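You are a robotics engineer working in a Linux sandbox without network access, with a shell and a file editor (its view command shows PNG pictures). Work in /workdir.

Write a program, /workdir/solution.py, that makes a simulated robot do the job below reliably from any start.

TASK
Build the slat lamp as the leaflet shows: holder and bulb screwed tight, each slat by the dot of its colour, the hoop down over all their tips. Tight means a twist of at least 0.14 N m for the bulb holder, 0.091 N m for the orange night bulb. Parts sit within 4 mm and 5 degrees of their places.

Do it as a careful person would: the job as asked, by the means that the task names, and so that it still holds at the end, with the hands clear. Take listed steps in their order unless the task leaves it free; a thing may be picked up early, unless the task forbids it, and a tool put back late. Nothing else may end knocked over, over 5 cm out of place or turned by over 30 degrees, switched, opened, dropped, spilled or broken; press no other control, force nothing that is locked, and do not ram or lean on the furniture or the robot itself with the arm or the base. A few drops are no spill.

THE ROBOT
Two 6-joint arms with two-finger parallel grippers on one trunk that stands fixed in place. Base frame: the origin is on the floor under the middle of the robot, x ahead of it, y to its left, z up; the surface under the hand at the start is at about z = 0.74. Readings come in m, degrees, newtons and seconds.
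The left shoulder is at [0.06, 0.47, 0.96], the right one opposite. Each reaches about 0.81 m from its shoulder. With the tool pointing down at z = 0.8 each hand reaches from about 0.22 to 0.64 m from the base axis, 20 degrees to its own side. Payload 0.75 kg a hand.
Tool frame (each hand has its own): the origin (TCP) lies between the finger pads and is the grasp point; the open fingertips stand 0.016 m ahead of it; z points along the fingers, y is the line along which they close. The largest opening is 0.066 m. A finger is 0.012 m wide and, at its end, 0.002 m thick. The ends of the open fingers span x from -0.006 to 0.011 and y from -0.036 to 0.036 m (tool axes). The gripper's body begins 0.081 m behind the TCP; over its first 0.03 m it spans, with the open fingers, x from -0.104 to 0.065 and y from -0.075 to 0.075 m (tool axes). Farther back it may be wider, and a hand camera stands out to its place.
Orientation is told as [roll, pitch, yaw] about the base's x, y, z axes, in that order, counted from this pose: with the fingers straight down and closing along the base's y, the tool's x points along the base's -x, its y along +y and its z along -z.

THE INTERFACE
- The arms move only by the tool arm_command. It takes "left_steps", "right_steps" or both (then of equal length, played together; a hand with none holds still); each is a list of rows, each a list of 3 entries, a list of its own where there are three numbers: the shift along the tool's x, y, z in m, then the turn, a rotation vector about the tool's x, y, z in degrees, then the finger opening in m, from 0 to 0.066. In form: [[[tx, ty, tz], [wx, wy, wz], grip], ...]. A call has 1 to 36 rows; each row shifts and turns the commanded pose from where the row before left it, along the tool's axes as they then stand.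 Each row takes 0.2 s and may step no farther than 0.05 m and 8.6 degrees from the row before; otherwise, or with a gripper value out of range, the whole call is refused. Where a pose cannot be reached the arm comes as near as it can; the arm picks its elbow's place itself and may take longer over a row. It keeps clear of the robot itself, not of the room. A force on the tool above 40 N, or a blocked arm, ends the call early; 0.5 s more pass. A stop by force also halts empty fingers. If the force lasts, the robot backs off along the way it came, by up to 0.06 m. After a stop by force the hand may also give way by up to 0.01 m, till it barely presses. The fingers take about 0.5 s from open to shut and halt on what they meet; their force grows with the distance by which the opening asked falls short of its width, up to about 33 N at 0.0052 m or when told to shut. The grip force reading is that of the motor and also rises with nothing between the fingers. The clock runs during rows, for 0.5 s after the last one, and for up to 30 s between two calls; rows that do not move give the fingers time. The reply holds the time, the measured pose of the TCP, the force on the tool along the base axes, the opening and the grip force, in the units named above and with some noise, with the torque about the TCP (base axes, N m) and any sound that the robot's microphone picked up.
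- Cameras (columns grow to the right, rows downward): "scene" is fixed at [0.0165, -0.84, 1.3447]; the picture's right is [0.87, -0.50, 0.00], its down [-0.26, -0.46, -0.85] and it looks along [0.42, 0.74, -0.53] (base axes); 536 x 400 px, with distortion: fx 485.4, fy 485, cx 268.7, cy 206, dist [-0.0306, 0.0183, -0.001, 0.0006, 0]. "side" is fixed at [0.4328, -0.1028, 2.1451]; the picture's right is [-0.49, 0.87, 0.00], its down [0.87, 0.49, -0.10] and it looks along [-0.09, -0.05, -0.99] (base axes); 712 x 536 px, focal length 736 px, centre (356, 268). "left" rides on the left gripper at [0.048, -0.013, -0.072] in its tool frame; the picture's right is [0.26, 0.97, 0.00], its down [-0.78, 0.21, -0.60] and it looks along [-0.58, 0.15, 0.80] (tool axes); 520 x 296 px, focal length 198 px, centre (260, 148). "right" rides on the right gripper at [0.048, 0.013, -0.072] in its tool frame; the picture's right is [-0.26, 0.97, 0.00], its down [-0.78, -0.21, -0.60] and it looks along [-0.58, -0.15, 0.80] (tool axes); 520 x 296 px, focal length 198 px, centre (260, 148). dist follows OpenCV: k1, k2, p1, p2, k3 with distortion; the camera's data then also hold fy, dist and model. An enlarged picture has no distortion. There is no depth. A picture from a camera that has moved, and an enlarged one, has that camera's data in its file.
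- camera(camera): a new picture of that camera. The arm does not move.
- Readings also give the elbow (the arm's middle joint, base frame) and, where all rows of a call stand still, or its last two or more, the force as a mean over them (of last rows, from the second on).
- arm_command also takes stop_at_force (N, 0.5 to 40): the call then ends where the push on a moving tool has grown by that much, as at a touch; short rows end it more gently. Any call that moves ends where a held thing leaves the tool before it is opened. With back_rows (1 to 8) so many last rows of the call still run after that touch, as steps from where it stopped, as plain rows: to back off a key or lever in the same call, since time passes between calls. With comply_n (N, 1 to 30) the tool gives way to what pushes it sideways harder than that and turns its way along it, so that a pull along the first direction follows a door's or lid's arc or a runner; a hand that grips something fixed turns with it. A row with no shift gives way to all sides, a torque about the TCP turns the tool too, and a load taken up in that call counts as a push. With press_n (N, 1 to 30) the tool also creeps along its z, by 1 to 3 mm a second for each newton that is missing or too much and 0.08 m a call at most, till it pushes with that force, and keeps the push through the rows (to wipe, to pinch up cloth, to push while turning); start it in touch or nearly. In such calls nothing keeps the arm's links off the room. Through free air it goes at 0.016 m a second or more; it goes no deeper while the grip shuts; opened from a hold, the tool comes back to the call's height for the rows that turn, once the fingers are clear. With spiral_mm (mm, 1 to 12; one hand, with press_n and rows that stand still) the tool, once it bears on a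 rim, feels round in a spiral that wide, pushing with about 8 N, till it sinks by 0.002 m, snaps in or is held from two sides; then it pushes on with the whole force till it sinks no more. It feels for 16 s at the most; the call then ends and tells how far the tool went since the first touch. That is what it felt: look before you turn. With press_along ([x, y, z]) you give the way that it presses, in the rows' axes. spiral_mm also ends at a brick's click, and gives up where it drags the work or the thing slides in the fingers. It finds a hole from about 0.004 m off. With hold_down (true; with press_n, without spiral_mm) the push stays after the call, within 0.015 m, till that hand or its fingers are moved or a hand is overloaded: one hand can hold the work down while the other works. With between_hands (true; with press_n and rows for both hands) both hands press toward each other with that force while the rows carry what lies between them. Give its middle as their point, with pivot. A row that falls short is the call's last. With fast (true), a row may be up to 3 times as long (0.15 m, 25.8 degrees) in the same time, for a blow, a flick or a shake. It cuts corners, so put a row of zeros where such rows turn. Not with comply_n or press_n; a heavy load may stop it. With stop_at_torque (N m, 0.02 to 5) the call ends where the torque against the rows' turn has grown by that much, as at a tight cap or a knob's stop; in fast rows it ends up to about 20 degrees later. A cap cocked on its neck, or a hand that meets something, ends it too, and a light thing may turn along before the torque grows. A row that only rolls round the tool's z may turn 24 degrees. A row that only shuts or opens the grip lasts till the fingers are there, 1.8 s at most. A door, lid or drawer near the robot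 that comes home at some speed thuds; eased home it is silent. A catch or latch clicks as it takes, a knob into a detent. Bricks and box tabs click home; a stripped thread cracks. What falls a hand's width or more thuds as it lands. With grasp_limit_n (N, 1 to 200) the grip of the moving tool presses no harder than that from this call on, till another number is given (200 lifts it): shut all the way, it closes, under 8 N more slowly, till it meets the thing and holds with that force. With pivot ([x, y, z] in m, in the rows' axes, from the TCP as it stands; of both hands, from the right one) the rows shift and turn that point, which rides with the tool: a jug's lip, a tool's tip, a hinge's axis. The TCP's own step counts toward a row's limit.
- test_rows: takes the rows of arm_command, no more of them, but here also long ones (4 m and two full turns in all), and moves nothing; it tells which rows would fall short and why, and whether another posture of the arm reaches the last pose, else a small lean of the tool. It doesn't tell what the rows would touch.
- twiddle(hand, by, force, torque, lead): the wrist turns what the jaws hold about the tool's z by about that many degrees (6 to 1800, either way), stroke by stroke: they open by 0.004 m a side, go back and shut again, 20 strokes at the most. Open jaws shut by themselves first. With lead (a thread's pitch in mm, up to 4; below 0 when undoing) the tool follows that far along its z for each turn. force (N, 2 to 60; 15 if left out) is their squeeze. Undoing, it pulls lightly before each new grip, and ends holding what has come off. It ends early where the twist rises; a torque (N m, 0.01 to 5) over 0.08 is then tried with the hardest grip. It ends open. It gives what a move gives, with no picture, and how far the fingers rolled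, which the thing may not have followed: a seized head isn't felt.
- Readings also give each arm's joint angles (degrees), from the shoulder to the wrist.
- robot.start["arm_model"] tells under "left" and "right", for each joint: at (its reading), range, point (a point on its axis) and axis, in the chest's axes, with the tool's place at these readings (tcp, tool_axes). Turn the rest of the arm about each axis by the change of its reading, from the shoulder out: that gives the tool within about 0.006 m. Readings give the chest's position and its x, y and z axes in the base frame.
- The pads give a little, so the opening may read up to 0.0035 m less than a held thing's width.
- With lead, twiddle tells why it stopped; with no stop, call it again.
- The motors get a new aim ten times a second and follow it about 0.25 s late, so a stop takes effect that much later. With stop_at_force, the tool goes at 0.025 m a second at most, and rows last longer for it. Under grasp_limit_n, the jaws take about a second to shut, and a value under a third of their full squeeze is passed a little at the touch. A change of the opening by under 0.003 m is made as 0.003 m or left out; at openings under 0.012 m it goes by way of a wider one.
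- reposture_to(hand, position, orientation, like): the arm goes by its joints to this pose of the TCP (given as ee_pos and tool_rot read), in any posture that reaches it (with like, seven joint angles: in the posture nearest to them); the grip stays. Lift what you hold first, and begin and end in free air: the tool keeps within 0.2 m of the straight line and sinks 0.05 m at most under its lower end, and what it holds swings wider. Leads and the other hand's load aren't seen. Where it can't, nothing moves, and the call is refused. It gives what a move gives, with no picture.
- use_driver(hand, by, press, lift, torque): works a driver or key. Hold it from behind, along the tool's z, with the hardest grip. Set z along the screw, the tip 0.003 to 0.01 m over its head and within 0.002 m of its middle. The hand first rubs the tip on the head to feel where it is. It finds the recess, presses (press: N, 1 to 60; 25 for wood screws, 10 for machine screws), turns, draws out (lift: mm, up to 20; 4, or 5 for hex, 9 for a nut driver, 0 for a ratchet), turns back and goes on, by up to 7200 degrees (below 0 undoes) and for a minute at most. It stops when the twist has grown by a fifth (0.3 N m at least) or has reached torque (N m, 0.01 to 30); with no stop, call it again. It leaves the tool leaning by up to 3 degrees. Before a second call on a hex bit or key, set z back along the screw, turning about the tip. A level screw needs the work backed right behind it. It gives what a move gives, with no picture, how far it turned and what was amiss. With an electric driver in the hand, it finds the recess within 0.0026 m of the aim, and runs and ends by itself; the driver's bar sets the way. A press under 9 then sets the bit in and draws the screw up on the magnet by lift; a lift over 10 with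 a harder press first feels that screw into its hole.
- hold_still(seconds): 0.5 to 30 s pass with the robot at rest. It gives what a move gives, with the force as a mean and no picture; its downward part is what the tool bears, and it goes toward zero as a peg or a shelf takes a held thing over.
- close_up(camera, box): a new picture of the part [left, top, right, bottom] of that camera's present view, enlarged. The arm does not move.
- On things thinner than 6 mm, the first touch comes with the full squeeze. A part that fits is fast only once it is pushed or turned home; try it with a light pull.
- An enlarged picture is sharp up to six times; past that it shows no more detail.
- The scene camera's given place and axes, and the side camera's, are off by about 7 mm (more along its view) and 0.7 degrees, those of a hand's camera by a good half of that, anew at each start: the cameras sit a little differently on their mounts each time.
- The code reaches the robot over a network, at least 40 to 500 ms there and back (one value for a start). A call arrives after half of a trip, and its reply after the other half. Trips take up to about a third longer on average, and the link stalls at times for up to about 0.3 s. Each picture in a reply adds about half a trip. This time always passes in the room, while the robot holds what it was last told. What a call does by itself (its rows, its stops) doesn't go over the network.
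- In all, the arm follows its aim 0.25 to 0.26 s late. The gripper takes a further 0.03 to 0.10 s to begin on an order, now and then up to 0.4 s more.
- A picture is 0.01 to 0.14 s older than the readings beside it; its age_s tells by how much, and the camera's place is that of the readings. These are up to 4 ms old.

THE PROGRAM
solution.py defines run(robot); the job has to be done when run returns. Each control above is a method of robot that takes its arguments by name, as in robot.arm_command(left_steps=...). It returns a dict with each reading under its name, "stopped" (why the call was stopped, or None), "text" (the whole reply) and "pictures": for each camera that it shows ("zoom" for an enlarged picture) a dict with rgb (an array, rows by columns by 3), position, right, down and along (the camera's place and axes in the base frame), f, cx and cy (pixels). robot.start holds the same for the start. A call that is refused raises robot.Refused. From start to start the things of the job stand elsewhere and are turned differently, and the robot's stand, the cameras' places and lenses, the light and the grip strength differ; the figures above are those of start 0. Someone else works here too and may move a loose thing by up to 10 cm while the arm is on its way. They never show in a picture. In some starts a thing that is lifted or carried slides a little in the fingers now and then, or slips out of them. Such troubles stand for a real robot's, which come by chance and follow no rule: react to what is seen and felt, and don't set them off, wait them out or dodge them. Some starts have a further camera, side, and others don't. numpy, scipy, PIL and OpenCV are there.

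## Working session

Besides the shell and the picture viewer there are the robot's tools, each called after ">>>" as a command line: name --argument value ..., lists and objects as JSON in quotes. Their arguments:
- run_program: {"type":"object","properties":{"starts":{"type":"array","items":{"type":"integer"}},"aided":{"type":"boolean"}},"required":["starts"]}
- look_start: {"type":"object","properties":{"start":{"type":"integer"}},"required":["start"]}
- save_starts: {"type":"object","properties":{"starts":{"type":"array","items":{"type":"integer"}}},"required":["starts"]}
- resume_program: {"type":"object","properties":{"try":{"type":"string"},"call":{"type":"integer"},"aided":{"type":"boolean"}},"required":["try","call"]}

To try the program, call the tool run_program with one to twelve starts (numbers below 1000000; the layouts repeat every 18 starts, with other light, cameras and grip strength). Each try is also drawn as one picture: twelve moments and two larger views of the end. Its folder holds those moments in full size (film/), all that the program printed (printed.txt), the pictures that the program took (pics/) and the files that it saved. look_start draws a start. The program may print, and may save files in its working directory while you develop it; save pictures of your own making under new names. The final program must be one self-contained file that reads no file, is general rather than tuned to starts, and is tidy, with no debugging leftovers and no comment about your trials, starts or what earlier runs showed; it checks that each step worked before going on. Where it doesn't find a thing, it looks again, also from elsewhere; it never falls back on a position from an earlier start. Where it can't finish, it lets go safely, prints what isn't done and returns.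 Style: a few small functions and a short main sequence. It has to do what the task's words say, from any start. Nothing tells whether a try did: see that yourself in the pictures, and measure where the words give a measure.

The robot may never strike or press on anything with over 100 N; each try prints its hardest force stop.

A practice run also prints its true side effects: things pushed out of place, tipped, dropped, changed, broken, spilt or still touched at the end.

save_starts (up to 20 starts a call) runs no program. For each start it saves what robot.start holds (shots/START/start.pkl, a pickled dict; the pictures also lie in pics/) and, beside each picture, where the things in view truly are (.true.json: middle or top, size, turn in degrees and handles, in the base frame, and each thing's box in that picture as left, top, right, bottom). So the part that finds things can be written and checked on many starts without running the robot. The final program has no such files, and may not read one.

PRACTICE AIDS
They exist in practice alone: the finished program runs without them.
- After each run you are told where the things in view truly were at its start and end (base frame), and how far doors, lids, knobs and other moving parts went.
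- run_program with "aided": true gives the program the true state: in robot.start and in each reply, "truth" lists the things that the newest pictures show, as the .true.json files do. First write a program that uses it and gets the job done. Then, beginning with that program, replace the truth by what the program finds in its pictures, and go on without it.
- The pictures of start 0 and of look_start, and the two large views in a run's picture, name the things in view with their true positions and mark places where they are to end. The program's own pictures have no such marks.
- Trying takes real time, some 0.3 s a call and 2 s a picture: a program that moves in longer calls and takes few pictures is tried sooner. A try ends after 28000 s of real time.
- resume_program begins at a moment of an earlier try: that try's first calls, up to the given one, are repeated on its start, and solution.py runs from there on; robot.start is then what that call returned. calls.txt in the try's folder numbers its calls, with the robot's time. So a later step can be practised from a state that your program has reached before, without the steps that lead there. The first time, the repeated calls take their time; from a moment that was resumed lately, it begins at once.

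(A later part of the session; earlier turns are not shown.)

```bash
cd /workdir && cat src/30_lamp.py src/40_sight.py
```

```text
# ---------------------------------------------------------------- seeing the lamp's base

def dots_of(lamp):
    return place(lamp, DOT_RING * heading(SLOT_ANGLES))


def find_slot_ring(view, middle, half):
    """Where the ring of dark slots shows near a point: its score and the pixels of the dots round it."""
    top = view.from_above(middle, half + 0.06, MM).max(2)
    dark = cv2.morphologyEx(top, cv2.MORPH_BLACKHAT, np.ones((9, 9), np.uint8))
    grid = level_grid(np.zeros(3), 0.06, MM)
    best = (-1, None)
    for scale, yaw in itertools.product(np.linspace(0.85, 1.15, 7), np.arange(-12, 13, 4) * DEG):
        outward = heading(SLOT_ANGLES + yaw)
        slots = (abs(grid @ outward.T - scale * SLOT_RING) < 2 * MM) & (abs(grid @ np.cross(Z, outward).T) < 9 * MM)
        pattern = cv2.GaussianBlur(slots.any(2).astype(np.float32), (0, 0), 1.5)
        _, score, _, at = cv2.minMaxLoc(cv2.matchTemplate(dark, pattern, cv2.TM_CCOEFF_NORMED))
        if score > best[0]:
            centre = middle + np.array([at[0] * MM - half, at[1] * MM - half, 0])
            best = (score, view.pixels(centre + scale * DOT_RING * outward))
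    return best


def find_dot(view, point, search):
    """The pixel of the round dot near a point of the disc, or None."""
    step = 0.25 * MM
    patch = view.from_above(point, search + 6 * MM, step)
    radius = np.linalg.norm(level_grid(np.zeros(3), 6 * MM, step), axis=2)
    window = (radius < DOT_RADIUS + 1.4 * MM).astype(np.float32)
    disc = np.clip((DOT_RADIUS - radius) / (0.6 * MM) + 0.5, 0, 1)
    disc = ((disc - np.average(disc, weights=window)) * window).astype(np.float32)
    explained, variation = 0, 60 * window.sum()
    for channel in cv2.split(patch):
        explained += cv2.matchTemplate(channel, disc, cv2.TM_CCORR) ** 2 / (disc ** 2).sum()
        variation += (cv2.matchTemplate(channel ** 2, window, cv2.TM_CCORR)
                      - cv2.matchTemplate(channel, window, cv2.TM_CCORR) ** 2 / window.sum())
    match = explained / variation
    _, score, _, (i, j) = cv2.minMaxLoc(match)
    if score < 0.6 or not 0 < min(i, j) <= max(i, j) < len(match) - 1:
        return None
    peak = [k + (a - c) / (2 * (a - 2 * b + c)) for k, (a, b, c) in ((i, match[j, i - 1:i + 2]), (j, match[j - 1:j + 2, i]))]
    found = point + np.r_[np.array(peak) - (len(match) - 1) / 2, 0] * step
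    return view.pixels(found) if view.shows(view.pixels(found + DOT_RADIUS * heading(SLOT_ANGLES))).all() else None


def find_dots(view, lamp, search):
    """The dots that show: their numbers and their pixels."""
    found = {k: find_dot(view, dot, search) for k, dot in enumerate(dots_of(lamp))}
    numbers = [k for k in found if found[k] is not None]
    return numbers, np.array([found[k] for k in numbers]).reshape(-1, 2)


def fit_lamp(view, lamp, numbers, pixels, free=sizes(50, 50, 30, 9, 9, 12)):
    """The lamp's frame that puts its dots at these pixels; free tells how far it may move each way."""
    def misfit(scaled):
        off = view.pixels(dots_of(nudged(lamp, scaled * free))[numbers]) - pixels
        return np.r_[off.ravel() / view.focal * 1000, scaled]

    rough = least_squares(misfit, np.zeros(6)).x
    return nudged(lamp, least_squares(misfit, rough, loss="soft_l1").x * free)


def sight_lamp(view, lamp, half):
    """Dots of the empty base in a picture whose camera may be far off: their numbers and pixels, or None."""
    score, pixels = find_slot_ring(view, lamp[:3, 3], half)
    if score < 0.3:
        return None
    numbers, camera = list(range(12)), view.frame
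    for search in (6 * MM, 4 * MM, 2 * MM):
        view.frame = lamp @ inverse(fit_lamp(view, lamp, numbers, pixels)) @ view.frame
        numbers, pixels = find_dots(view, lamp, search)
        if len(numbers) < 6:
            break
    view.frame = camera
    return (numbers, pixels) if len(numbers) >= 6 else None


# ---------------------------------------------------------------- seeing the parts

def lathe(*profile):
    """Points of a round body, from pairs of height and radius in mm."""
    ring = heading(np.arange(36) * 10 * DEG)
    return np.concatenate([height * Z + radius * ring for height, radius in profile]) * MM


def spiral(radius, low, high):
    return (np.linspace(low, high, 24)[:, None] * Z + radius * heading(np.arange(24) * 105 * DEG)) * MM


def slat_shape():
    rim = [(-1, 0, 0), (1, 0, 0)] + [(np.cos(a), 116, np.sin(a)) for a in np.linspace(0, np.pi, 11)]
    return np.array([(x * r, y, z + up * r) for x, z, up in rim for r, y in ((9, 0.7), (9, -0.7), (8.3, 1.5), (8.3, -1.5))]) * MM


# The convex pieces of each part, in its own frame.
SHAPES = {"slat": [slat_shape()],
          "holder": [lathe((0, 14.2), (3, 14.7), (36, 14.7), (38, 14.2))],
          "bulb": [lathe((18, 7), (21, 9.5), (29, 12.7), (49, 12.8), (55.5, 11), (59, 7), (60, 3)), lathe((0, 3), (4, 6), (18, 6.5))],
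          "hoop": [lathe((0, 59.5), (15, 59.5))]}
# Points at which each part shows its colour.
PAINT = {"slat": spiral(0, 20, 115), "holder": spiral(11, 7, 31), "bulb": spiral(6, 36, 52), "hoop": spiral(48, 12, 12)}


def in_sight(camera, points, balls):
    """Whether each point is seen from the camera's place without a ball in between."""
    way, to_balls = camera - points, balls[:, :3] - points[..., None, :]
    along = (to_balls * unit(way)[..., None, :]).sum(-1)
    between = (along > 0) & (along < np.linalg.norm(way, axis=-1, keepdims=True) - 35 * MM)
    return ~(between & ((to_balls ** 2).sum(-1) - along ** 2 < (balls[:, 3] + MM) ** 2)).any(-1)


def outline(view, name, frame):
    """Points on the part's outline in a picture, their outward normals there, and the part's mask."""
    points, normals, mask = [], [], np.zeros(view.rgb.shape[:2], np.uint8)
    for shape in SHAPES[name]:
        corners = place(frame, shape)
        corners = corners[cv2.convexHull(view.pixels(corners).astype(np.float32), returnPoints=False)[:, 0]]
        pixels = view.pixels(corners)
        sides = np.roll(pixels, -1, 0) - pixels
        ends = np.r_[0, np.cumsum(np.linalg.norm(sides, axis=1))]
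        at = np.interp(np.arange(1, ends[-1], np.clip(ends[-1] / 150, 2, 5)), ends, np.arange(len(ends)))[:2000]
        side = at.astype(int)
        points.append(corners[side] + (at - side)[:, None] * (np.roll(corners, -1, 0) - corners)[side])
        normals.append(unit(sides[side] @ [[0, -1], [1, 0]]))
        cv2.fillConvexPoly(mask, (np.clip(pixels - 0.5, -3e4, 3e4) * 16).astype(np.int32), 1, shift=4)
    points, normals = np.concatenate(points), np.concatenate(normals)
    keep = view.sees(points, 4) & (view.colours((view.pixels(points) + 2 * normals)[None], mask)[0] == 0)
    return points[keep], normals[keep], mask


def hue(colours):
    """Colours without their brightness: how much redder than green and how much greener than blue they are."""
    return -np.diff(np.log(colours + 8.0))


def colour_match(colours, name):
    """From 0 to 1, how like the named colour these are, allowing for light that makes it paler or deeper."""
    seen, known = hue(colours), np.array(HUES[name])
    depth = np.clip(seen @ known / (known @ known), 0.55, 1.3)
    off = np.linalg.norm(seen - depth[..., None] * known, axis=-1) / (0.16 + 0.12 * np.linalg.norm(known))
    return np.exp(-off ** 2) * (colours.max(-1) > (100 if name in ("cream", "orange") else 30))


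def colour_change(colours, axis):
    """How the colour changes along an axis of a picture; mere shading counts for less."""
    light = np.log(colours + 20)
    return 2 * np.gradient(light - 0.6 * light.mean(-1, keepdims=True), axis=axis)


def edge_offsets(view, points, normals, mask, reach):
    """How far outward from each point of an outline the picture puts the edge, how surely, and the contrast."""
    step = max(0.7, reach / 14)
    offsets = np.arange(-16, 17) * step
    lines = view.pixels(points)[:, None] + offsets[:, None] * normals[:, None]
    colours, inside = view.colours(lines, view.smooth), view.colours(lines, mask) > 0
    bins = tuple(np.moveaxis(colours // 8, -1, 0).astype(int))
    shares = []
    for part in (inside, ~inside & (offsets > 0)):
        counts = np.zeros((32, 32, 32))
        np.add.at(counts, bins, part / (part.sum() + 1))
        shares.append(gaussian_filter(counts, 1)[bins] + 2e-5)
    belongs = np.clip(np.log(shares[0] / shares[1]), -2, 2)
    edges = 1 - 0.04 / (np.linalg.norm(colour_change(colours, 1), axis=-1) + 0.04)
    evidence = 0.5 * (np.cumsum(belongs, 1) - belongs / 2) + 4 * edges - 2 * (offsets / reach) ** 2
    weights = softmax(evidence, axis=1)
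    mean = weights @ offsets
    return mean, np.sqrt(weights @ offsets ** 2 - mean ** 2 + step ** 2 / 2), edges[:, 15:18].max(1)


def clearness(view, thing, frame):
    """From 0 to 1, how well a picture shows a part at a frame: its outline, on every side, and its colour."""
    points, normals, mask = outline(view, thing.name, frame)
    if len(points) < 20:
        return 0
    legible = view.colours(view.pixels(points)[None], view.smooth)[0, :, 1] < 248  # glare tells nothing either way
    if legible.mean() < 0.35:
        return 0
    points, normals = points[legible], normals[legible]
    contrasts, sides = edge_offsets(view, points, normals, mask, 4)[2], np.exp(6 * (normals @ normals.T - 1))
    score = (contrasts.mean() + (sides @ contrasts / sides.sum(1)).min()) / 2 * (0.7 + 0.3 * legible.mean())
    colours = paint(view, thing.name, frame)
    if thing.colour and len(colours) > 3:
        light = np.log(colours.max(1) + 8)
        score *= min(1, 1.7 * np.mean(colour_match(colours, thing.colour) * (light > np.median(light) - 0.4)))
    return score


def paint(view, name, frame):
    points = place(frame, PAINT[name])
    return view.colours(view.pixels(points)[None], view.smooth)[0, view.sees(points)]


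def outline_misfit(view, name, frame, pivot, freedom, reach):
    """For each point of the outline: how the freedoms move it, its share, and where the edge is and how surely."""
    points, normals, mask = outline(view, name, frame)
    if len(points) < 10:
        return np.zeros((0, 9))
    scale = view.focal / np.linalg.norm(points - view.frame[:3, 3], axis=1).mean()
    tries = [view.pixels(place(nudged(pivot, 0.01 * step) @ inverse(pivot), points)) for step in np.diag(freedom)]
    slopes = ((np.array(tries) - view.pixels(points)) * normals).sum(-1).T / 0.01
    shares = 1 / np.exp(30 * (normals @ normals.T - 1)).sum(1)  # short sides count as much as long ones
    return np.column_stack([slopes, shares, *edge_offsets(view, points, normals, mask, max(reach * scale, 4))[:2]])


def fit_part(views, thing, pivot, freedom, starts):
    """Fits a part's outline to the pictures, moving it along and about the axes of pivot by about freedom.

    Tells how clearly it shows then, and if it does, the part keeps its new frame.
    """
    best, on_pivot = (0, thing.frame), inverse(pivot) @ thing.frame
    views = [view for view in views if len(outline(view, thing.name, thing.frame)[0]) >= 30] or views
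    for change in np.random.default_rng(0).normal(0, 1, (starts, 6)) * (np.arange(starts)[:, None] > 0):
        for reach in np.array([6, 6, 4, 3, 2, 1.5, 1, 0.6]) * MM:
            moved = nudged(pivot, change * freedom)
            table = np.concatenate([outline_misfit(view, thing.name, moved @ on_pivot, moved, freedom, reach) for view in views])
            slopes, (shares, offsets, spreads), step = table[:, :6], table[:, 6:].T, np.zeros(6)
            for loose in (6, 3, 2):
                weights = 3 * shares / (spreads ** 2 + ((offsets - slopes @ step) / loose) ** 2)
                step = np.linalg.solve(slopes.T * weights @ slopes + np.eye(6), slopes.T * weights @ offsets - change)
            change = change + step
        frame = nudged(pivot, change * freedom) @ on_pivot
        score = np.mean([clearness(view, thing, frame) for view in views]) - 0.002 * change @ change
        best = max(best, (score, frame), key=lambda fit: fit[0])
    if best[0] > CLEAR:
        thing.frame = best[1]
    return best[0]


def edge_field(image):
    """The strength of the edge at each pixel, times the cosine and the sine of twice its direction."""
    across, down = (colour_change(cv2.GaussianBlur(image, (0, 0), 1), axis) for axis in (1, 0))
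    change = np.sqrt((across ** 2 + down ** 2).sum(-1, keepdims=True))
    return np.dstack([(across ** 2 - down ** 2).sum(-1), 2 * (across * down).sum(-1)]) / (change + 1e-6) / (change + 0.02)


def scan(view, thing, frames, half):
    """Slides the look of a part at each of the frames over a level square; the best matches come first."""
    step, camera, level = 1.5 * MM, view.frame[:3, 3], place(frames[0], Z * thing.size / 2)
    pad, found = round(thing.size.max() / 2 / step) + 8, []
    top = view.from_above(level, half + pad * step, step)
    field = np.dstack([edge_field(top), colour_match(top, thing.colour)]).astype(np.float32)
    field *= view.shows(view.pixels(level_grid(level, half + pad * step, step)), 3)[..., None]

    def flat(points):
        on_level = camera + (points - camera) * (level[2] - camera[2]) / (points[:, 2:] - camera[2])
        return np.clip((on_level - level)[:, :2] / step + pad, 0, 2 * pad)

    for frame in frames:
        mask, painted = np.zeros((2 * pad + 1, 2 * pad + 1, 3), np.float32), np.zeros((2 * pad + 1,) * 2)
        for shape in SHAPES[thing.name]:
            cv2.fillConvexPoly(mask, cv2.convexHull((16 * flat(place(frame, shape))).astype(np.int32)), (1, 1, 1), shift=4)
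        np.add.at(painted, tuple(flat(place(frame, PAINT[thing.name])).round().astype(int).T[::-1]), 0.02)
        edges = edge_field(mask)
        match = cv2.matchTemplate(field, np.dstack([edges / np.linalg.norm(edges, axis=2).sum(), painted]).astype(np.float32), cv2.TM_CCORR)
        for j, i in np.argwhere((match == cv2.dilate(match, np.ones((15, 15)))) & (match > 0.6)):
            found.append((match[j, i], shifted(frame, np.r_[np.array([i, j]) - len(match) // 2, 0] * step)))
    return [frame for _, frame in sorted(found, key=lambda match: -match[0])]
```

```bash
cd /workdir && cat src/50_moves.py src/60_look.py
```

```text
# ---------------------------------------------------------------- choosing how to move a thing

Grasp = namedtuple("Grasp", "tool cost width opening")  # tool: the tool's frame in the thing's
Move = namedtuple("Move", "cost arm source grasp target entry", defaults=[0])


def pinch(point, axes):
    """The tool frame that has the middle of the fingers' ends at a point."""
    return pose(point - axes @ np.array([3, 0, 9]) * MM, axes)


def slat_grasps():
    """Near the tip: by the faces, best with a lean at which the hand's camera sees the foot, or by the edges."""
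    grasps = []
    for lean, flip in itertools.product(range(-70, 71, 5), (0, 180)):
        cost = abs(lean + 5) / 12 + 3 * (not -15 <= lean <= 10)
        for depth in (6, 12):
            tool = pinch(Z * (SLAT[2] - depth * MM), downward(flip * DEG, lean * DEG))
            grasps.append(Grasp(tool, cost + (depth < 10), SLAT[1], 13 * MM))
        tool = pinch(Z * (SLAT[2] - 13 * MM), downward((flip + 90) * DEG, lean * DEG))
        grasps.append(Grasp(tool, cost + 12, SLAT[0], 24 * MM))
    return grasps


def spare_grasps():
    """Anywhere along a slat, by the faces or by the edges; by these with no more of the fingers than gets down beside it."""
    grasps = []
    for height, lean, side, flip in itertools.product((12, 38, 62, 86, 110), range(42, 181, 12), (-1, 1), range(0, 360, 90)):
        axes, width = downward(flip * DEG, side * lean * DEG), SLAT[int(flip % 180 == 0)]
        short = np.sign(axes[1, 2].round(3)) * (7 * abs(axes[1, 2]) + 5 * abs(axes[1, 0]) - 1) * MM * Y
        if lean < 140 or height < 20:
            cost = 4 + abs(lean - 90) / 25 + abs(height - 55) / 20
            grasps.append(Grasp(pinch(height * MM * Z - short, axes), cost, width, width + 9 * MM))
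    return grasps


def round_grasps(heights, width, extra=0):
    """Across a round body at heights on its axis, with the hand tipped from its top end by any angle."""
    grasps = []
    for height, tip, flip, spin in itertools.product(heights, range(35, 140, 10), (0, 1), range(-36, 37, 9)):
        axes = about(2, spin * DEG) @ downward(flip * np.pi, (1 - 2 * flip) * tip * DEG)
        short = (1 + abs(spin) / 12) * MM * (axes[:, 2] * [1, 1, 0])  # keeps the lower finger off the mat
        cost = abs(spin) / 12 + abs(tip - 55) / 30 + abs(height - heights[0]) / 8 + extra
        grasps.append(Grasp(pinch(height * MM * Z - short, axes), cost, width, width + 10 * MM))
    return grasps


def hoop_grasps():
    """By the wall, with one finger inside."""
    return [Grasp(pinch(np.array([0, 48.5, 9]) * MM, downward(flip * DEG, lean * DEG)), abs(lean) / 15, 22 * MM, 34 * MM)
            for lean, flip in itertools.product(range(-60, 61, 10), (0, 180))]


def likenesses(name, frame):
    """The frames in which a part takes up the same room in the same way."""
    if name == "slat":
        return frame @ pose(axes=about(2, np.array([0, np.pi])))
    if abs(frame[2, 2]) > 0.8:
        return frame @ pose(axes=about(2, np.arange(24) * 15 * DEG))
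    return pose(frame[:3, 3], pointing(frame[:3, 2]))[None]


def awkwardness(arm, tools, opening, things):
    """What speaks against the hand going straight down to each of these frames; infinite where it cannot."""
    both = np.stack([tools, shifted(tools, LIFT * Z)])
    possible = arm.reaches(both).all(0) & (tools[..., 2, 2] < -0.3)
    cost = np.full(possible.shape, np.inf)
    if possible.any():
        q = arm.solve(both[:, possible])
        gap = gaps(arm, q.reshape(-1, 6), things, hand_balls(opening)).reshape(2, -1).min(0) / MM
        strain = np.maximum(0, 25 * DEG - q[1, :, 2]) * 8 + np.maximum(0, 25 * DEG - q[0, :, 4]) * 8
        cost[possible] = np.where(gap > -1, 20 / (abs(gap) + 2) + 20 * (gap < 0), np.inf) + strain + 0.2 * abs(q[0, :, 3:]) @ [1, 0, 1]
    return cost


def grasp_costs(frames, choices, things):
    """Half the cost of a move, for each of the thing's frames and each choice of arm and grasp."""
    costs = np.zeros((len(frames), len(choices)))
    for arm, opening in {(arm, grasp.opening) for arm, grasp in choices}:
        alike = [k for k, choice in enumerate(choices) if choice[0] is arm and choice[1].opening == opening]
        costs[:, alike] = awkwardness(arm, frames[:, None] @ np.array([choices[k][1].tool for k in alike]), opening, things)
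    return costs + [(grasp.cost + (arm.side == "left") + 6) / 2 for arm, grasp in choices]


def whims(thing, choices):
    """Costs by chance that grow with each failure, so that other grasps get their turn."""
    return thing.tries * np.random.default_rng(thing.tries).random(len(choices))


def plan_move(arms, thing, target, things, rests=np.zeros((0, 4, 4))):
    """The first move of the least awkward way to the target, by way of the rests if that helps."""
    others = [other for other in things if other is not thing]
    sources, targets = likenesses(thing.name, thing.frame), likenesses(thing.name, target)
    choices = list(itertools.product(arms, KINDS[thing.name].grasps))
    costs = grasp_costs(np.r_[sources, targets], choices, others) + whims(thing, choices)
    useful = np.union1d(*(np.argsort(part.min(0))[:100] for part in np.split(costs, [len(sources)])))
    if len(rests):
        choices = [choices[k] for k in useful]
        costs = np.r_[costs[:, useful], grasp_costs(rests, choices, others)]
    frames = np.r_[sources, targets, rests]
    steps = np.array([(row + costs).min(1) for row in costs])
    to_go = dijkstra(steps, indices=len(sources) + np.arange(len(targets)), min_only=True)
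    totals = (steps + to_go)[:len(sources), len(sources):]
    start, end = np.add(np.unravel_index(totals.argmin(), totals.shape), (0, len(sources)))
    arm, grasp = choices[(costs[start] + costs[end]).argmin()]
    return Move(totals.min(), arm, frames[start], grasp, frames[end])


def plan_pickup(arms, slat, things):
    """The least awkward way to get hold of a slat at all. The move has no target: the slat has to change hands."""
    choices = list(itertools.product(arms, KINDS["slat"].grasps + spare_grasps()))
    costs = grasp_costs(slat.frame[None], choices, [other for other in things if other is not slat])[0] + whims(slat, choices)
    arm, grasp = choices[costs.argmin()]
    return Move(costs.min(), arm, slat.frame, grasp, None)


def plan_handover(giver, taker, target, things):
    """The move that takes a slat from the other hand in the air: on to the target if it can, else with the tip left free."""
    frames = pose([0.32, 0, 1.02], Rotation.random(3000, random_state=giver.load.tries).as_matrix()) @ pose(-Z * SLAT / 2)

    def strain(arm, tool):
        inward = (frames @ tool)[:, 1, 2] * -np.sign(arm.shoulder[1, 3])
        return np.where(inward > 0.2, awkwardness(arm, frames @ tool, 0, []) + 10 * (inward - 0.7) ** 2, np.inf)

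    frames = frames[np.isfinite(strain(giver, inverse(giver.hold)))]
    giving, hand = strain(giver, inverse(giver.hold)), place_balls(inverse(giver.hold), hand_balls(WIDE / 2))
    grasps, targets = KINDS["slat"].grasps, likenesses("slat", target)
    costs = grasp_costs(targets, [(taker, grasp) for grasp in grasps], things)
    moves = [Move(costs[j, k], taker, None, grasps[k], targets[j]) for j, k in np.argwhere(np.isfinite(costs))]
    moves += [Move(40 + grasp.cost, taker, None, grasp, None) for grasp in spare_grasps() if grasp.width < 5 * MM and grasp.tool[2, 3] < 0.07]
    best = Move(np.inf, taker, None, None, None)
    for move in sorted(moves, key=lambda move: move.cost):
        balls = place_balls(move.grasp.tool, hand_balls(move.grasp.opening))
        if move.cost < best.cost and (cdist(balls[:, :3], hand[:, :3]) - balls[:, 3:] - hand[:, 3]).min() > 15 * MM:
            costs = move.cost + giving + strain(taker, move.grasp.tool)
            best = min(best, move._replace(cost=costs.min(), source=frames[costs.argmin()]), key=lambda move: move.cost)
    return best


def slot_frame(slot):
    """The frame of a slat in a slot, in the lamp's frame."""
    return pose(SLOT_RING * heading(SLOT_ANGLES[slot]) - SLOT_DEPTH * Z, about(2, SLOT_ANGLES[slot] + np.pi / 2))


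# Per part: its box, the ways to take it, and how far it enters what takes it.
Kind = namedtuple("Kind", "size grasps entry")
KINDS = {"slat": Kind(SLAT, slat_grasps(), SLOT_DEPTH),
         "holder": Kind(np.array([29.5, 29.5, 38]) * MM, round_grasps((22, 30, 10), 29.5 * MM), 3.5 * MM),
         "bulb": Kind(np.array([25.5, 25.5, 60]) * MM, round_grasps((38, 45), 25.5 * MM) + round_grasps((11,), 13 * MM, 3), 13.4 * MM),
         "hoop": Kind(np.array([119, 119, 15]) * MM, hoop_grasps(), 10 * MM)}


# ---------------------------------------------------------------- the room: getting about and looking

class Room:
    """The arms, and all that is known of where things are."""

    def __init__(self, robot):
        self.arms = [Arm(robot, "right"), Arm(robot, "left")]
        self.lamp = self.board = None  # the lamp's base stands in stops on a board, and both can shift
        self.dot_colours = None
        self.parts, self.chosen = [], {}  # chosen: the slat for each slot

    def part(self, name):
        return next(part for part in self.parts if part.name == name)

    def other(self, arm):
        return self.arms[arm is self.arms[0]]

    def things(self):
        if self.board is None:
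            return [Thing("all that stands about", pose([0.6, 0, TABLE_Z]), (2, 3, 0.18))]
        return fixtures(self.board) + self.parts

    def obstacles(self, arm):
        return [thing for thing in self.things() if thing is not arm.load] + self.other(arm).body()

    def hiding(self, subject, arms=None):
        """Balls that fill what may hide a thing: the other parts, the woodwork and the hands."""
        things = [thing for thing in self.things() if thing is not subject and thing.size.max() < 0.3 and thing.name != "plate"]
        hands = [place_balls(arm.tool(), hand_balls(arm.read("width"))) for arm in arms or self.arms]
        return np.concatenate(hands + [place_balls(thing.frame, thing.balls) for thing in things])

    def ground(self, point):
        """The height of what a thing would lie on at this point."""
        return max(thing.corners[:, 2].max() for thing in fixtures(self.board)
                   if thing.name in ("table", "mat", "rack", "disc") and thing.distances(np.r_[point[:2], thing.middle[2]]) < 0)

    def gap(self, thing, frame):
        """How far a thing at this frame would be from all else but the table and the mat."""
        balls = place_balls(frame, thing.balls)
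        return min((other.distances(balls[:, :3]) - balls[:, 3]).min() for other in self.things()
                   if other is not thing and other.name not in ("table", "mat"))

    def move_lamp(self, lamp):
        shift = pose((lamp - self.lamp)[:3, 3] * [1, 1, 0])
        for part in self.parts:
            if all(part is not arm.load for arm in self.arms):
                part.frame = (lamp @ inverse(self.lamp) if part.on_lamp else shift) @ part.frame
        self.lamp, self.board = lamp, shift @ self.board


def go(room, arm, tool):
    """Brings a hand to a frame by a free way, halting once shortly before it to learn the sag there."""
    *corners, end = find_route(arm, arm.solve(tool), room.obstacles(arm), arm.balls())
    for corner in corners:
        arm.swing(corner)
    distance = np.linalg.norm((arm.tool() - tool)[:3, 3]) + 0.1 * abs(end - arm.goal).max()
    if distance > 90 * MM and gaps(arm, end[None], room.obstacles(arm), arm.balls()) < 25 * MM:
        arm.swing(end + (arm.goal - end) * 55 * MM / distance)
    arm.swing(end)


def park(room, arm):
    if not arm.parked:
        go(room, arm, pose([0.3, arm.read_shoulder[1, 3], 1.05], downward(0.0)))
        arm.parked = True


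def travel(room, arm, tool):
    """Brings a hand to a frame, with the other one out of the way unless it holds something."""
    if room.other(arm).load is None:
        park(room, room.other(arm))
    go(room, arm, tool)


def vantages(arm, point, distances):
    """Tool frames within reach that aim the hand's camera at a point, and the directions from it to the camera."""
    bearing, tilt, spin, distance = np.array(list(itertools.product(
        range(0, 360, 20), range(5, 80, 12), range(0, 360, 30), distances))).T
    gaze = about(2, bearing * DEG) @ about(1, np.pi - tilt * DEG) @ about(2, spin * DEG)
    axes = gaze @ about(1, 22 * DEG)
    tools = pose(point - distance[:, None] * gaze[:, :, 2] - axes @ arm.mount[:3, 3], axes)
    possible = arm.reaches(tools, REACH - 8 * MM)
    return tools[possible], -gaze[possible, :, 2], distance[possible]


def sees(arm, tool, points, hiding):
    """Which of the points the hand's camera would see with the tool at a frame."""
    camera = tool @ arm.mount
    balls = np.r_[hiding, place_balls(tool, hand_balls(arm.read("width")))]
    return arm.lens.shows(arm.lens.pixels(points, camera), 5) & in_sight(camera[:3, 3], points, balls)


def find_vantage(room, arms, points, subject, wish, barred):
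    """The arm and tool frame that see the points best; wish gives the cost of each direction to look from."""
    best = (np.inf, None, None)
    for arm in arms:
        tools, directions, distances = vantages(arm, points.mean(0), (0.18, 0.24, 0.31, 0.39))
        q, hiding = arm.solve(tools), room.hiding(subject, [room.other(arm)])
        costs = wish(directions) + 6 * distances + 0.15 * abs(q - arm.goal).sum(1) + 0.5 * arm.parked
        for tool in barred:
            costs += 9 * (np.linalg.norm((tools - tool)[:, :3, 3], axis=1) < 0.1)
        things = room.obstacles(arm) + [CLUTTER]
        order = np.argsort(costs)[:1000]
        for k in order[gaps(arm, q[order], things, arm.balls()) > 18 * MM]:
            if costs[k] < best[0]:
                cost = costs[k] + 8 * np.mean(~sees(arm, tools[k], points, hiding))
                best = min(best, (cost, arm, tools[k]), key=lambda choice: choice[0])
    if best[1] is None:
        raise Trouble("there is no place to look from")
    return best[1:]


def padded(points, margin):
    return (points[:, None] + margin * np.r_[np.eye(3), -np.eye(3)]).reshape(-1, 3)


def look(room, arm, points, subject=None):
    """An enlarged picture of the points that knows what may hide the subject in it."""
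    view = arm.look(points)
    if subject is not None and subject.name == "slat" and subject.upright and subject is not arm.load:
        view.floor = room.ground(subject.frame[:3, 3]) + MM
    balls = room.hiding(subject)
    depth = (balls[:, :3] - view.frame[:3, 3]) @ view.frame[:3, 2]
    view.hiding = balls[(depth > 0) & view.shows(view.pixels(balls[:, :3]), -(view.focal * balls[:, 3] / depth)[:, None])]
    return view


def look_from(room, arms, points, subject, wish, margin=20 * MM):
    """A picture of the points from the best place that one of the arms can get to."""
    barred = []
    for _ in range(4):
        arm, tool = find_vantage(room, arms, points, subject, wish, barred)
        try:
            travel(room, arm, tool)
            return look(room, arm, padded(points, margin), subject)
        except NoWay:
            barred.append(tool)
    raise Trouble("there is no way to a place to look from")


def see_lamp(room, arm):
    """The frame of the lamp's base by those of its dots that this hand's camera sees from where it is."""
    rims = padded(dots_of(room.lamp), 3 * MM)
    shown = sees(arm, arm.tool(), rims, room.hiding(None)).reshape(12, 6).sum(1) > 2
    if not shown.any():
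        return room.lamp
    view = arm.look(padded(dots_of(room.lamp)[shown], 12 * MM))
    numbers, pixels = find_dots(view, room.lamp, 5 * MM)
    level = pose(np.r_[room.lamp[:2, 3], DISC_Z], about(2, rotvec(room.lamp[:3, :3])[2]))
    return fit_lamp(view, level, numbers, pixels, sizes(2, 2, 1, 0.3, 0.3, 0.8)) if numbers else room.lamp
```

```bash
cd /workdir && cat src/65_find.py src/70_handle.py
```

```text
# ---------------------------------------------------------------- finding things

def find_lamp(room):
    """Looks down on the table from one spot after another until the ring of slots shows."""
    for x, y in itertools.product((0.36, 0.28, 0.42), (-0.16, 0.16, -0.36, 0.36)):
        arm = room.arms[y > 0]
        travel(room, arm, pose([x, y, 1.03], downward(0.0, 15 * DEG)))
        middle = np.array([x + 0.08, y, DISC_Z])
        view = arm.look(padded(middle[None], 0.26))
        score, pixels = find_slot_ring(view, middle, 0.2)
        if score > 0.35:
            ray = view.frame[:3, :3] @ np.r_[(pixels.mean(0) - view.centre) / view.focal, 1]
            lamp = pose(view.frame[:3, 3] + ray * (DISC_Z - view.frame[2, 3]) / ray[2])
            if sight_lamp(arm.look(padded(dots_of(lamp), 30 * MM)), lamp, 30 * MM):
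                room.lamp = room.board = lamp
                return arm
    raise Trouble("the lamp's base is nowhere to be seen")


def calibrate(room, arm, loose):
    """Looks at the base's dots in postures as unlike as can be, from afar at first, and fits the arm's errors to them."""
    tried = [arm.goal]
    for count, distances, margin in ((4, (0.28, 0.34, 0.42), 50 * MM), (13, (0.16, 0.2, 0.26, 0.33), 22 * MM)):
        room.parts = [Thing("slats", room.lamp @ pose([-0.012, y, 0]), (0.28, 0.03 + margin, 0.08 + margin)) for y in (-0.155, 0.155)]
        q = arm.solve(vantages(arm, room.lamp[:3, 3], distances)[0])
        q = q[(gaps(arm, q, room.things() + [CLUTTER], arm.balls()) > margin - MM) & (abs(q[:, 3:]) < np.array([70, 115, 155]) * DEG).all(1)]
        while len(arm.sightings) < count and len(tried) < count + 10:
            unlike = np.linalg.norm((q[:, None] - tried) * [3, 1.5, 1.5, 2, 2, 1], axis=2).min(1)
            tried.append(q[(unlike - 0.35 * abs(q - arm.goal).sum(1)).argmax()])
            search = 70 * MM if len(arm.sightings) < 2 else 20 * MM
            travel(room, arm, arm.tool(tried[-1]))
            view = arm.look(padded(dots_of(room.lamp), search))
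            if dots := sight_lamp(view, room.lamp, search):
                arm.sightings.append((view, *dots))
                room.lamp = room.board = arm.calibrate(room.lamp, loose)
        if len(arm.sightings) < count - 2:
            raise Trouble(f"the {arm.side} hand's camera does not see the lamp's base well enough")
    arm.gain = max(1, 145 / np.median([view.rgb[..., 1] for view, _, _ in arm.sightings]))


def name_colours(samples):
    """Sorts twelve things, each given by some of its pixels, into three of each of the slats' colours."""
    names = SLAT_COLOURS * 3
    scores = np.array([np.median(hue(colours), axis=0) for colours in samples]) @ unit(np.array([HUES[name] for name in names])).T
    return [names[k] for k in linear_sum_assignment(scores, maximize=True)[1]]


def read_dots(room, arm):
    seen = [view.colours(view.pixels(dots_of(room.lamp))[None], view.smooth)[0] for view, _, _ in arm.sightings]
    room.dot_colours = name_colours(np.swapaxes(seen, 0, 1))


def refit(thing, views, starts=1):
    """Corrects the frame of a thing at rest by its outline in pictures, and tells whether it is there."""
    if thing.name == "slat" and thing.upright:
        pivot, freedom = thing.frame, sizes(1.5, 1.5, 0.3, 1.5, 0.7, 1)
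    else:
        pivot, freedom = pose(thing.middle), sizes(4, 4, 0.5, 0.5, 0.5, 6)
    return fit_part(views, thing, pivot, freedom, starts) > CLEAR


def find_slats(room):
    """Sees each of the slats in the two racks, and its colour."""
    room.parts = [Thing("slat", room.board @ pose([x, y, MAT_Z - DISC_Z], about(2, np.pi / 2)), SLAT)
                  for x in np.arange(6) * 0.046 - 0.127 for y in (-0.155, 0.155)]
    seen = {}
    for bearing, side in itertools.product((225, 135, 250, 110, 200, 160), (0, 1)):
        if unseen := [slat for slat in room.parts[side::2] if slat not in seen]:
            way = unit(heading(bearing * DEG) + 0.8 * Z)
            points = np.array([place(slat.frame, Z * z) for slat in unseen for z in (0.03, 0.08, 0.13)])
            view = look_from(room, room.arms, points, None, lambda ways: -8 * ways @ way)
            for slat in unseen:
                view.hiding, view.floor = room.hiding(slat), RACK_Z + MM
                if len(paint(view, "slat", slat.frame)) > 12 and refit(slat, [view], 3):
                    seen[slat] = paint(view, "slat", slat.frame)
    if len(seen) < 12:
        raise Trouble("not all the slats stand in the racks")
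    for slat, colour in zip(seen, name_colours(seen.values())):
        slat.colour = colour


def resting(thing, spot, count=24):
    """Frames in which a thing can rest on a spot."""
    if thing.name == "hoop":
        return pose(spot)[None]
    lying = pointing(heading(np.arange(count) * 2 * np.pi / count)) @ about(2, np.pi / 2 * (thing.name == "slat"))
    return pose(spot + Z * thing.size.min() / 2, lying) @ pose(-Z * thing.size / 2)


def suspects(room, thing, view, spot, half):
    """Frames at which a picture seems to show a thing that rests on the table, the clearest first."""
    frames = resting(thing, spot)
    if thing.name == "holder":
        frames = np.r_[frames[:12], [pose(spot - 4 * MM * Z)]]
    found, middles = [], []
    for frame in scan(view, thing, frames, half):
        trial = Thing(thing.name, frame, thing.size, thing.colour)
        if len(middles) < 8 and sum(np.linalg.norm(trial.middle - middle) < 25 * MM for middle in middles) < 2:
            middles.append(trial.middle)
            way = trial.middle - view.frame[:3, 3]
            trial.frame = shifted(frame, way / way[2] * (room.ground(trial.middle) - trial.corners[:, 2].min()))
            if len(paint(view, thing.name, trial.frame)) > 12 and room.gap(thing, trial.frame) > -12 * MM:
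                found.append((fit_part([view], trial, pose(trial.middle), sizes(3, 3, 2, 1, 1, 8), 2), trial.frame))
    return [frame for score, frame in sorted(found, key=lambda fit: -fit[0]) if score > CLEAR]


def coloured_room(room, thing, views, spot, half):
    """The points of the largest piece of free room round a spot that has the thing's colour in all the pictures."""
    grid = level_grid(spot, half, 4 * MM) + np.arange(-3, 36)[:, None, None, None] * 4 * MM * Z
    masks = [cv2.dilate(np.uint8(colour_match(np.float32(view.smooth), thing.colour) > 0.3), np.ones((5, 5))) for view in views]
    pixels = [view.pixels(grid.reshape(len(grid), -1, 3)) for view in views]
    hits = np.array([view.shows(at) & (view.colours(at, mask) > 0) for view, at, mask in zip(views, pixels, masks)])
    keep = hits.sum(0) > 1
    points, hits = grid.reshape(len(grid), -1, 3)[keep], hits[:, keep]
    misses = [~hit & view.sees(points) for view, hit in zip(views, hits)]
    taken = [other.distances(points) < (7 * MM if other.colour == thing.colour or other.name == "leaflet" else -2 * MM)
             for other in room.things() if other is not thing]
    keep[keep] = ~np.any(misses + taken, 0)
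    pieces, count = label(keep.reshape(grid.shape[:3]), np.ones((3, 3, 3)))
    return grid[pieces == 1 + np.bincount(pieces.ravel())[1:].argmax()] if count else np.zeros((0, 3))


def fallen_slat(room, thing, views, spot, half):
    """Frames at which pictures from several sides seem to show a slat, however it lies or leans."""
    points = coloured_room(room, thing, views, spot, half)
    if len(points) < 40:
        return []
    along = np.linalg.svd(points - points.mean(0), full_matrices=False)[2][0]
    reach, fits = (points - points.mean(0)) @ along, []
    for end, roll in itertools.product((reach.min(), reach.max()), np.arange(4) * 45 * DEG):
        for way in (along, -along):
            middle = pose(points.mean(0) + (end - np.sign(end) * (SLAT[2] / 2 + 2 * MM)) * along, pointing(way) @ about(2, roll))
            trial = Thing("slat", middle @ pose(-Z * SLAT / 2), SLAT, thing.colour)
            fits.append((fit_part(views, trial, middle, sizes(3, 3, 5, 3, 3, 15), 2), trial.frame))
    score, frame = max(fits, key=lambda fit: fit[0])
    return [frame] if score > CLEAR else []


def socket_evidence(view, holder):
    """Above zero if the picture puts the holder's wide socket at its frame's far end and the narrow hole at the near one."""
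    evidence, frame = 0, holder.frame
    for end, height in ((1, 38), (-1, 0)):
        facing = end * frame[:3, 2] @ unit(view.frame[:3, 3] - place(frame, height * MM * Z))
        inner, outer = (np.median(view.colours(view.pixels(place(frame, lathe((height, r))))[None])) for r in (6.5, 12))
        evidence += end * max(facing - 0.2, 0) * (0.7 - inner / outer)
    return evidence


def tip_evidence(view, slat):
    """Above zero if the picture puts the slat's round end, where the middle outruns the edges, at its frame's far end."""
    evidence, facing = 0, abs(slat.frame[:3, 1] @ unit(view.frame[:3, 3] - slat.middle))
    for end, height in ((1, 122), (-1, 3)):
        lines = place(slat.frame, np.array([[(x, 0, height + z) for z in np.arange(-9, 9, 0.3)] for x in (-7.5, 0, 7.5)]) * MM)
        lengths = (colour_match(view.colours(view.pixels(lines)), slat.colour) > 0.3).mean(1)
        if view.sees(lines.reshape(-1, 3)).all() and lengths.min() > 0.1:
            evidence += end * facing * (lengths @ [-1, 2, -1] - 0.12)
    return evidence


def examine(room, thing):
    """Looks at a thing closely from two sides, corrects its frame, and tells whether it is there."""
    along = thing.frame[:3, 2] if abs(thing.frame[2, 2]) < 0.7 else Y
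    aside = np.cross(along, Z) * (0.3 if thing.name == "holder" else 2)
    views = []
    for way in (unit(along + aside) + Z, Z - unit(along + aside)):
        views.append(look_from(room, room.arms, thing.corners, thing, lambda ways: -8 * ways @ unit(way), 18 * MM))
    if fit_part(views, thing, pose(thing.middle), sizes(3, 3, 4, 4, 4, 5), 8) < CLEAR:
        return False
    evidence = socket_evidence if thing.name == "holder" else tip_evidence if thing.name == "slat" and not thing.upright else None
    if evidence and sum(evidence(view, thing) for view in views) < 0:
        thing.frame = thing.frame @ pose(Z * thing.size, about(1, np.pi))
    return True


def search_patch(room, thing, spots, slant):
    """Looks for a thing round some spots of the table. Tells whether it is there, and gives the picture from above."""
    middle, margin = spots.mean(0), 90 * MM if thing.name == "slat" else 35 * MM
    thing.frame = resting(thing, middle)[0]
    view = look_from(room, room.arms, spots, thing, lambda ways: -8 * ways @ unit(Z + slant), margin)
    if thing.name == "slat":
        sides = [look_from(room, room.arms, spots, thing, lambda ways: -8 * ways @ unit(side + Z + slant), margin) for side in (Y, -X, -Y)]
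        frames = fallen_slat(room, thing, [view] + sides, middle, PATCH + 0.06)
    else:
        frames = suspects(room, thing, view, middle, PATCH)[:2]
    for thing.frame in frames:
        if examine(room, thing):
            return True, view
    return False, view


def locate(room, thing):
    """Searches the table for a loose thing, outward from where it was thought to be and each time from another slant."""
    spots = np.array(list(itertools.product(np.arange(0.24, 0.72, 0.02), np.arange(-0.86, 0.7, 0.02), [MAT_Z])))
    spots = spots[np.linalg.norm(spots - thing.middle, axis=1).argsort()]
    for patches, slant in ((3, 0 * X), (6, 0.4 * (Y - X)), (40, -0.3 * (X + Y))):
        unseen = spots
        for _ in range(patches):
            if len(unseen):
                near = unseen[np.linalg.norm(unseen - unseen[0], axis=1) < 0.09][::3]
                found, view = search_patch(room, thing, near, slant)
                if found:
                    return
                seen = view.sees(padded(unseen[1:] + (DISC_Z - MAT_Z + 25 * MM) * Z, 20 * MM)).reshape(-1, 6).all(1)
                unseen = unseen[1:][~seen | (abs(unseen[1:] - near.mean(0)).max(1) > PATCH)]
    raise DeadEnd(f"the {thing.colour} {thing.name} is nowhere to be seen")


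def find_again(room, thing):
    """Finds a thing that may have moved or fallen."""
    if not examine(room, thing):
        for arm in room.arms:
            park(room, arm)
            arm.grip(WIDE)
        locate(room, thing)
    thing.in_doubt = False
# ---------------------------------------------------------------- taking and putting

def descend(arm, tool, heights, away=Z):
    """Brings the open fingers down to a frame by way of some heights over it, and tells whether they got there."""
    for height in heights:
        arm.settle()
        arm.slide(shifted(tool, height * MM * away))
    return any(arm.steer(tool) @ away < limit * MM for limit in (1.5, 2, 3))


def take(room, thing, move):
    """Grips a thing, after a last look at it, and lifts it or takes it over from the other hand."""
    arm, giver = move.arm, room.other(move.arm)
    arm.opening, thing.tries, thing.in_doubt = move.grasp.opening, thing.tries + 1, True
    if giver.load is None:
        thing.frame = move.source
    tool = thing.frame @ move.grasp.tool
    away = -tool[:3, 2] if giver.load or thing.name == "slat" and not thing.upright else Z
    travel(room, arm, shifted(tool, LIFT * away))
    views = [look(room, arm, padded(thing.corners, (14 if giver.load else 8) * MM), thing)]
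    if not (fit_part(views, thing, pose(thing.middle), sizes(3, 3, 3, 3, 3, 3), 16) > CLEAR if giver.load else refit(thing, views, 4)):
        raise Trouble(f"the {thing.name} is not where it was")
    tool = thing.frame @ move.grasp.tool
    if not descend(arm, tool, (21, 12, 5), away):
        raise Trouble(f"the fingers met something over the {thing.name}")
    if thing.name == "slat" and abs(thing.frame[2, 1]) > 0.9:
        arm.steer(shifted(tool, -2.5 * MM * Z))  # it is only as high as the arm is unsure, so feel for what it lies on
    if not 0.85 * move.grasp.width - 1.5 * MM < arm.grip(0, grasp_limit_n=200) < 1.12 * move.grasp.width + 0.5 * MM:
        raise Trouble(f"the fingers missed the {thing.name}")
    off = inverse(arm.tool()) @ tool
    arm.load, arm.hold = thing, pose(off[:3, 3] * [1, 0, 1], about(1, rotvec(off[:3, :3])[1])) @ inverse(move.grasp.tool)
    thing.move, thing.tries, thing.on_lamp = move, 0, False
    if giver.load:
        let_go(giver, WIDE / 2, -giver.tool()[:3, 2])
    else:
        arm.rise()


def measure_load(room, arm, watched):
    """Finds how the thing sits in the fingers: with this hand's camera, or if watched from two sides with the other's."""
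    thing, watcher, views = arm.load, room.other(arm), []
    if watched:
        points = np.r_[place(thing.frame, FOOT), [thing.middle]] if thing.name == "slat" else thing.corners
        way, freedom = thing.frame[:3, 1], sizes(3, 2, 3, 1.5, 3, 1.5)
        for _ in range(2):
            views.append(look_from(room, [watcher], points, thing, lambda ways: 5 * (1 - abs(ways @ way))))
            views[-1].frame = room.lamp @ inverse(see_lamp(room, watcher)) @ views[-1].frame
            way = unit(np.cross(views[-1].frame[:3, 3] - thing.middle, Z))
        park(room, watcher)
    else:
        views.append(look(room, arm, padded(thing.corners[::2] if thing.name == "slat" else thing.corners, 16 * MM), thing))
        freedom = sizes(1.5, 0.4, 1.5, 0.6, 2.5, 0.6)
    pads, shape = arm.tool() @ pose(np.array([3, 0, 9]) * MM), Thing(thing.name, thing.frame, thing.size)
    for widening, starts, needed in ((1, 8, CLEAR + 0.15), (np.array([2.5, 1, 2.5, 1.5, 3, 1.5]), 24, CLEAR)):
        if fit_part(views, shape, pads, freedom * widening, starts) > needed:
            arm.hold = inverse(arm.tool()) @ shape.frame
            return
    raise Trouble(f"the {thing.name} does not show clearly in the fingers")


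def staging(room, arm, target):
    """Where to wait with the load beside its target, and whether the hand's own camera sees enough of it there."""
    sideways = np.array([0, 20, -20, 35, -35]) * MM
    frames = shifted(target, LIFT * Z + sideways[:, None] * target[:3, 1])
    tools = frames @ inverse(arm.hold)
    hiding = room.hiding(arm.load, [room.other(arm)])
    seen = np.array([sees(arm, tool, place(frame, FOOT), hiding).all() if arm.load.name == "slat" else arm.load.name == "holder"
                     for tool, frame in zip(tools, frames)])
    room_left = np.minimum(gaps(arm, arm.solve(tools), room.obstacles(arm), arm.balls()), 11 * MM)
    best = np.argmax(room_left + 5 * MM * seen - abs(sideways) / 50 - ~arm.reaches(tools))
    return tools[best], seen[best]


def lower(arm, target, entry):
    """Lines the load up over the rim of its place and brings it down until it bears on something.

    The first stretch sets every joint going the way that it will keep. Tells how far above the place the load stays.
    """
    for height in (12 * MM, 7.5 * MM):
        arm.slide(shifted(target, (entry + height) * Z) @ inverse(arm.hold))
        arm.settle()
    off, free_sag, push, entering = (arm.load.frame - target)[:3, 3], arm.sag, 0, False
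    for _ in range(18):
        if off[2] > entry + 4.5 * MM or (off[2] > entry > 0 and np.linalg.norm(off[:2]) > 1.1 * MM):
            height = max(off[2] - 2.5 * MM, entry + 1.5 * MM) + max(push, 0)
        else:
            height, entering = max(off[2] - 5 * MM, -2 * MM), True
        off = arm.steer(shifted(target, height * Z), arm.hold) + height * Z
        push += entering * (off[2] - height)
        if off[2] < MM or push > min(2 * MM + off[2], 9 * MM):
            break
    arm.settle()
    arm.sag = free_sag
    return off[2]


def let_go(arm, opening, away=Z):
    arm.load = None
    arm.grip(opening)
    arm.rise(LIFT, away)


def put(room, thing):
    """Sets a held thing down at its move's target and lets go, once it has gone all the way there."""
    arm, move, retries, thing.tries = thing.move.arm, thing.move, thing.tries, thing.tries + 1
    tool, seen = staging(room, arm, room.lamp @ move.target)
    travel(room, arm, tool)
    if move.entry:
        room.move_lamp(see_lamp(room, arm))
    measure_load(room, arm, watched=move.entry > 0 and (not seen or retries % 3 > 0))
    feel_about = (retries > 2) * MM * heading(2.4 * retries)
    if lower(arm, shifted(room.lamp @ move.target, feel_about), move.entry) > max(0.55 * move.entry, 2.5 * MM):
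        raise Trouble(f"the {thing.name} did not go all the way down")
    thing.frame, thing.tries, thing.in_doubt = room.lamp @ move.target, 0, move.entry > 0 and thing.name in ("slat", "hoop")
    let_go(arm, move.grasp.opening)
    if thing.name == "slat" and move.entry:
        view = look(room, arm, padded(thing.corners, 8 * MM), thing)
        seen = fit_part([view], thing, thing.frame, sizes(1, 1, 2, 2, 2, 1), 4) > CLEAR
        thing.in_doubt = not (seen and sits_at(room, thing, move.target, 0.6))


def sits_at(room, thing, home, share):
    """Whether a thing is within a share of the 4 mm and 5 degrees that are allowed."""
    off = inverse(room.lamp @ home) @ thing.frame
    return np.linalg.norm(off[:3, 3]) < share * 4 * MM and off[2, 2] > np.cos(share * 5 * DEG)


def free_spots(room):
    return place(room.board, np.array([(x, y, MAT_Z - DISC_Z) for x in (-0.11, -0.03, 0.05) for y in (-0.31, -0.245, 0.245, 0.31)]))


def set_down(room, arm):
    """Lets go of the load, as it is held, on the part of the mat with the most room."""
    thing = arm.load
    frames = shifted(thing.frame, free_spots(room) - np.r_[thing.middle[:2], thing.corners[:, 2].min()])
    costs = awkwardness(arm, frames @ inverse(arm.hold), arm.read("width"), room.obstacles(arm))
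    frame = frames[np.argmin([min(cost, 99) + 0.2 / max(room.gap(thing, frame), MM) for cost, frame in zip(costs, frames)])]
    travel(room, arm, shifted(frame, LIFT * Z) @ inverse(arm.hold))
    lower(arm, frame, 0)
    thing.tries = 0
    let_go(arm, arm.read("width") + 12 * MM)


def draw_back(room):
    """Opens fingers that hold nothing and draws the hands up."""
    for arm in sorted(room.arms, key=lambda arm: arm.load is not None):
        if arm.load is None and arm.opening == 0:
            arm.grip(arm.read("width") + 10 * MM)
        if not arm.parked:
            arm.rise(20 * MM, -arm.tool()[:3, 2] if room.other(arm).load else Z)
```

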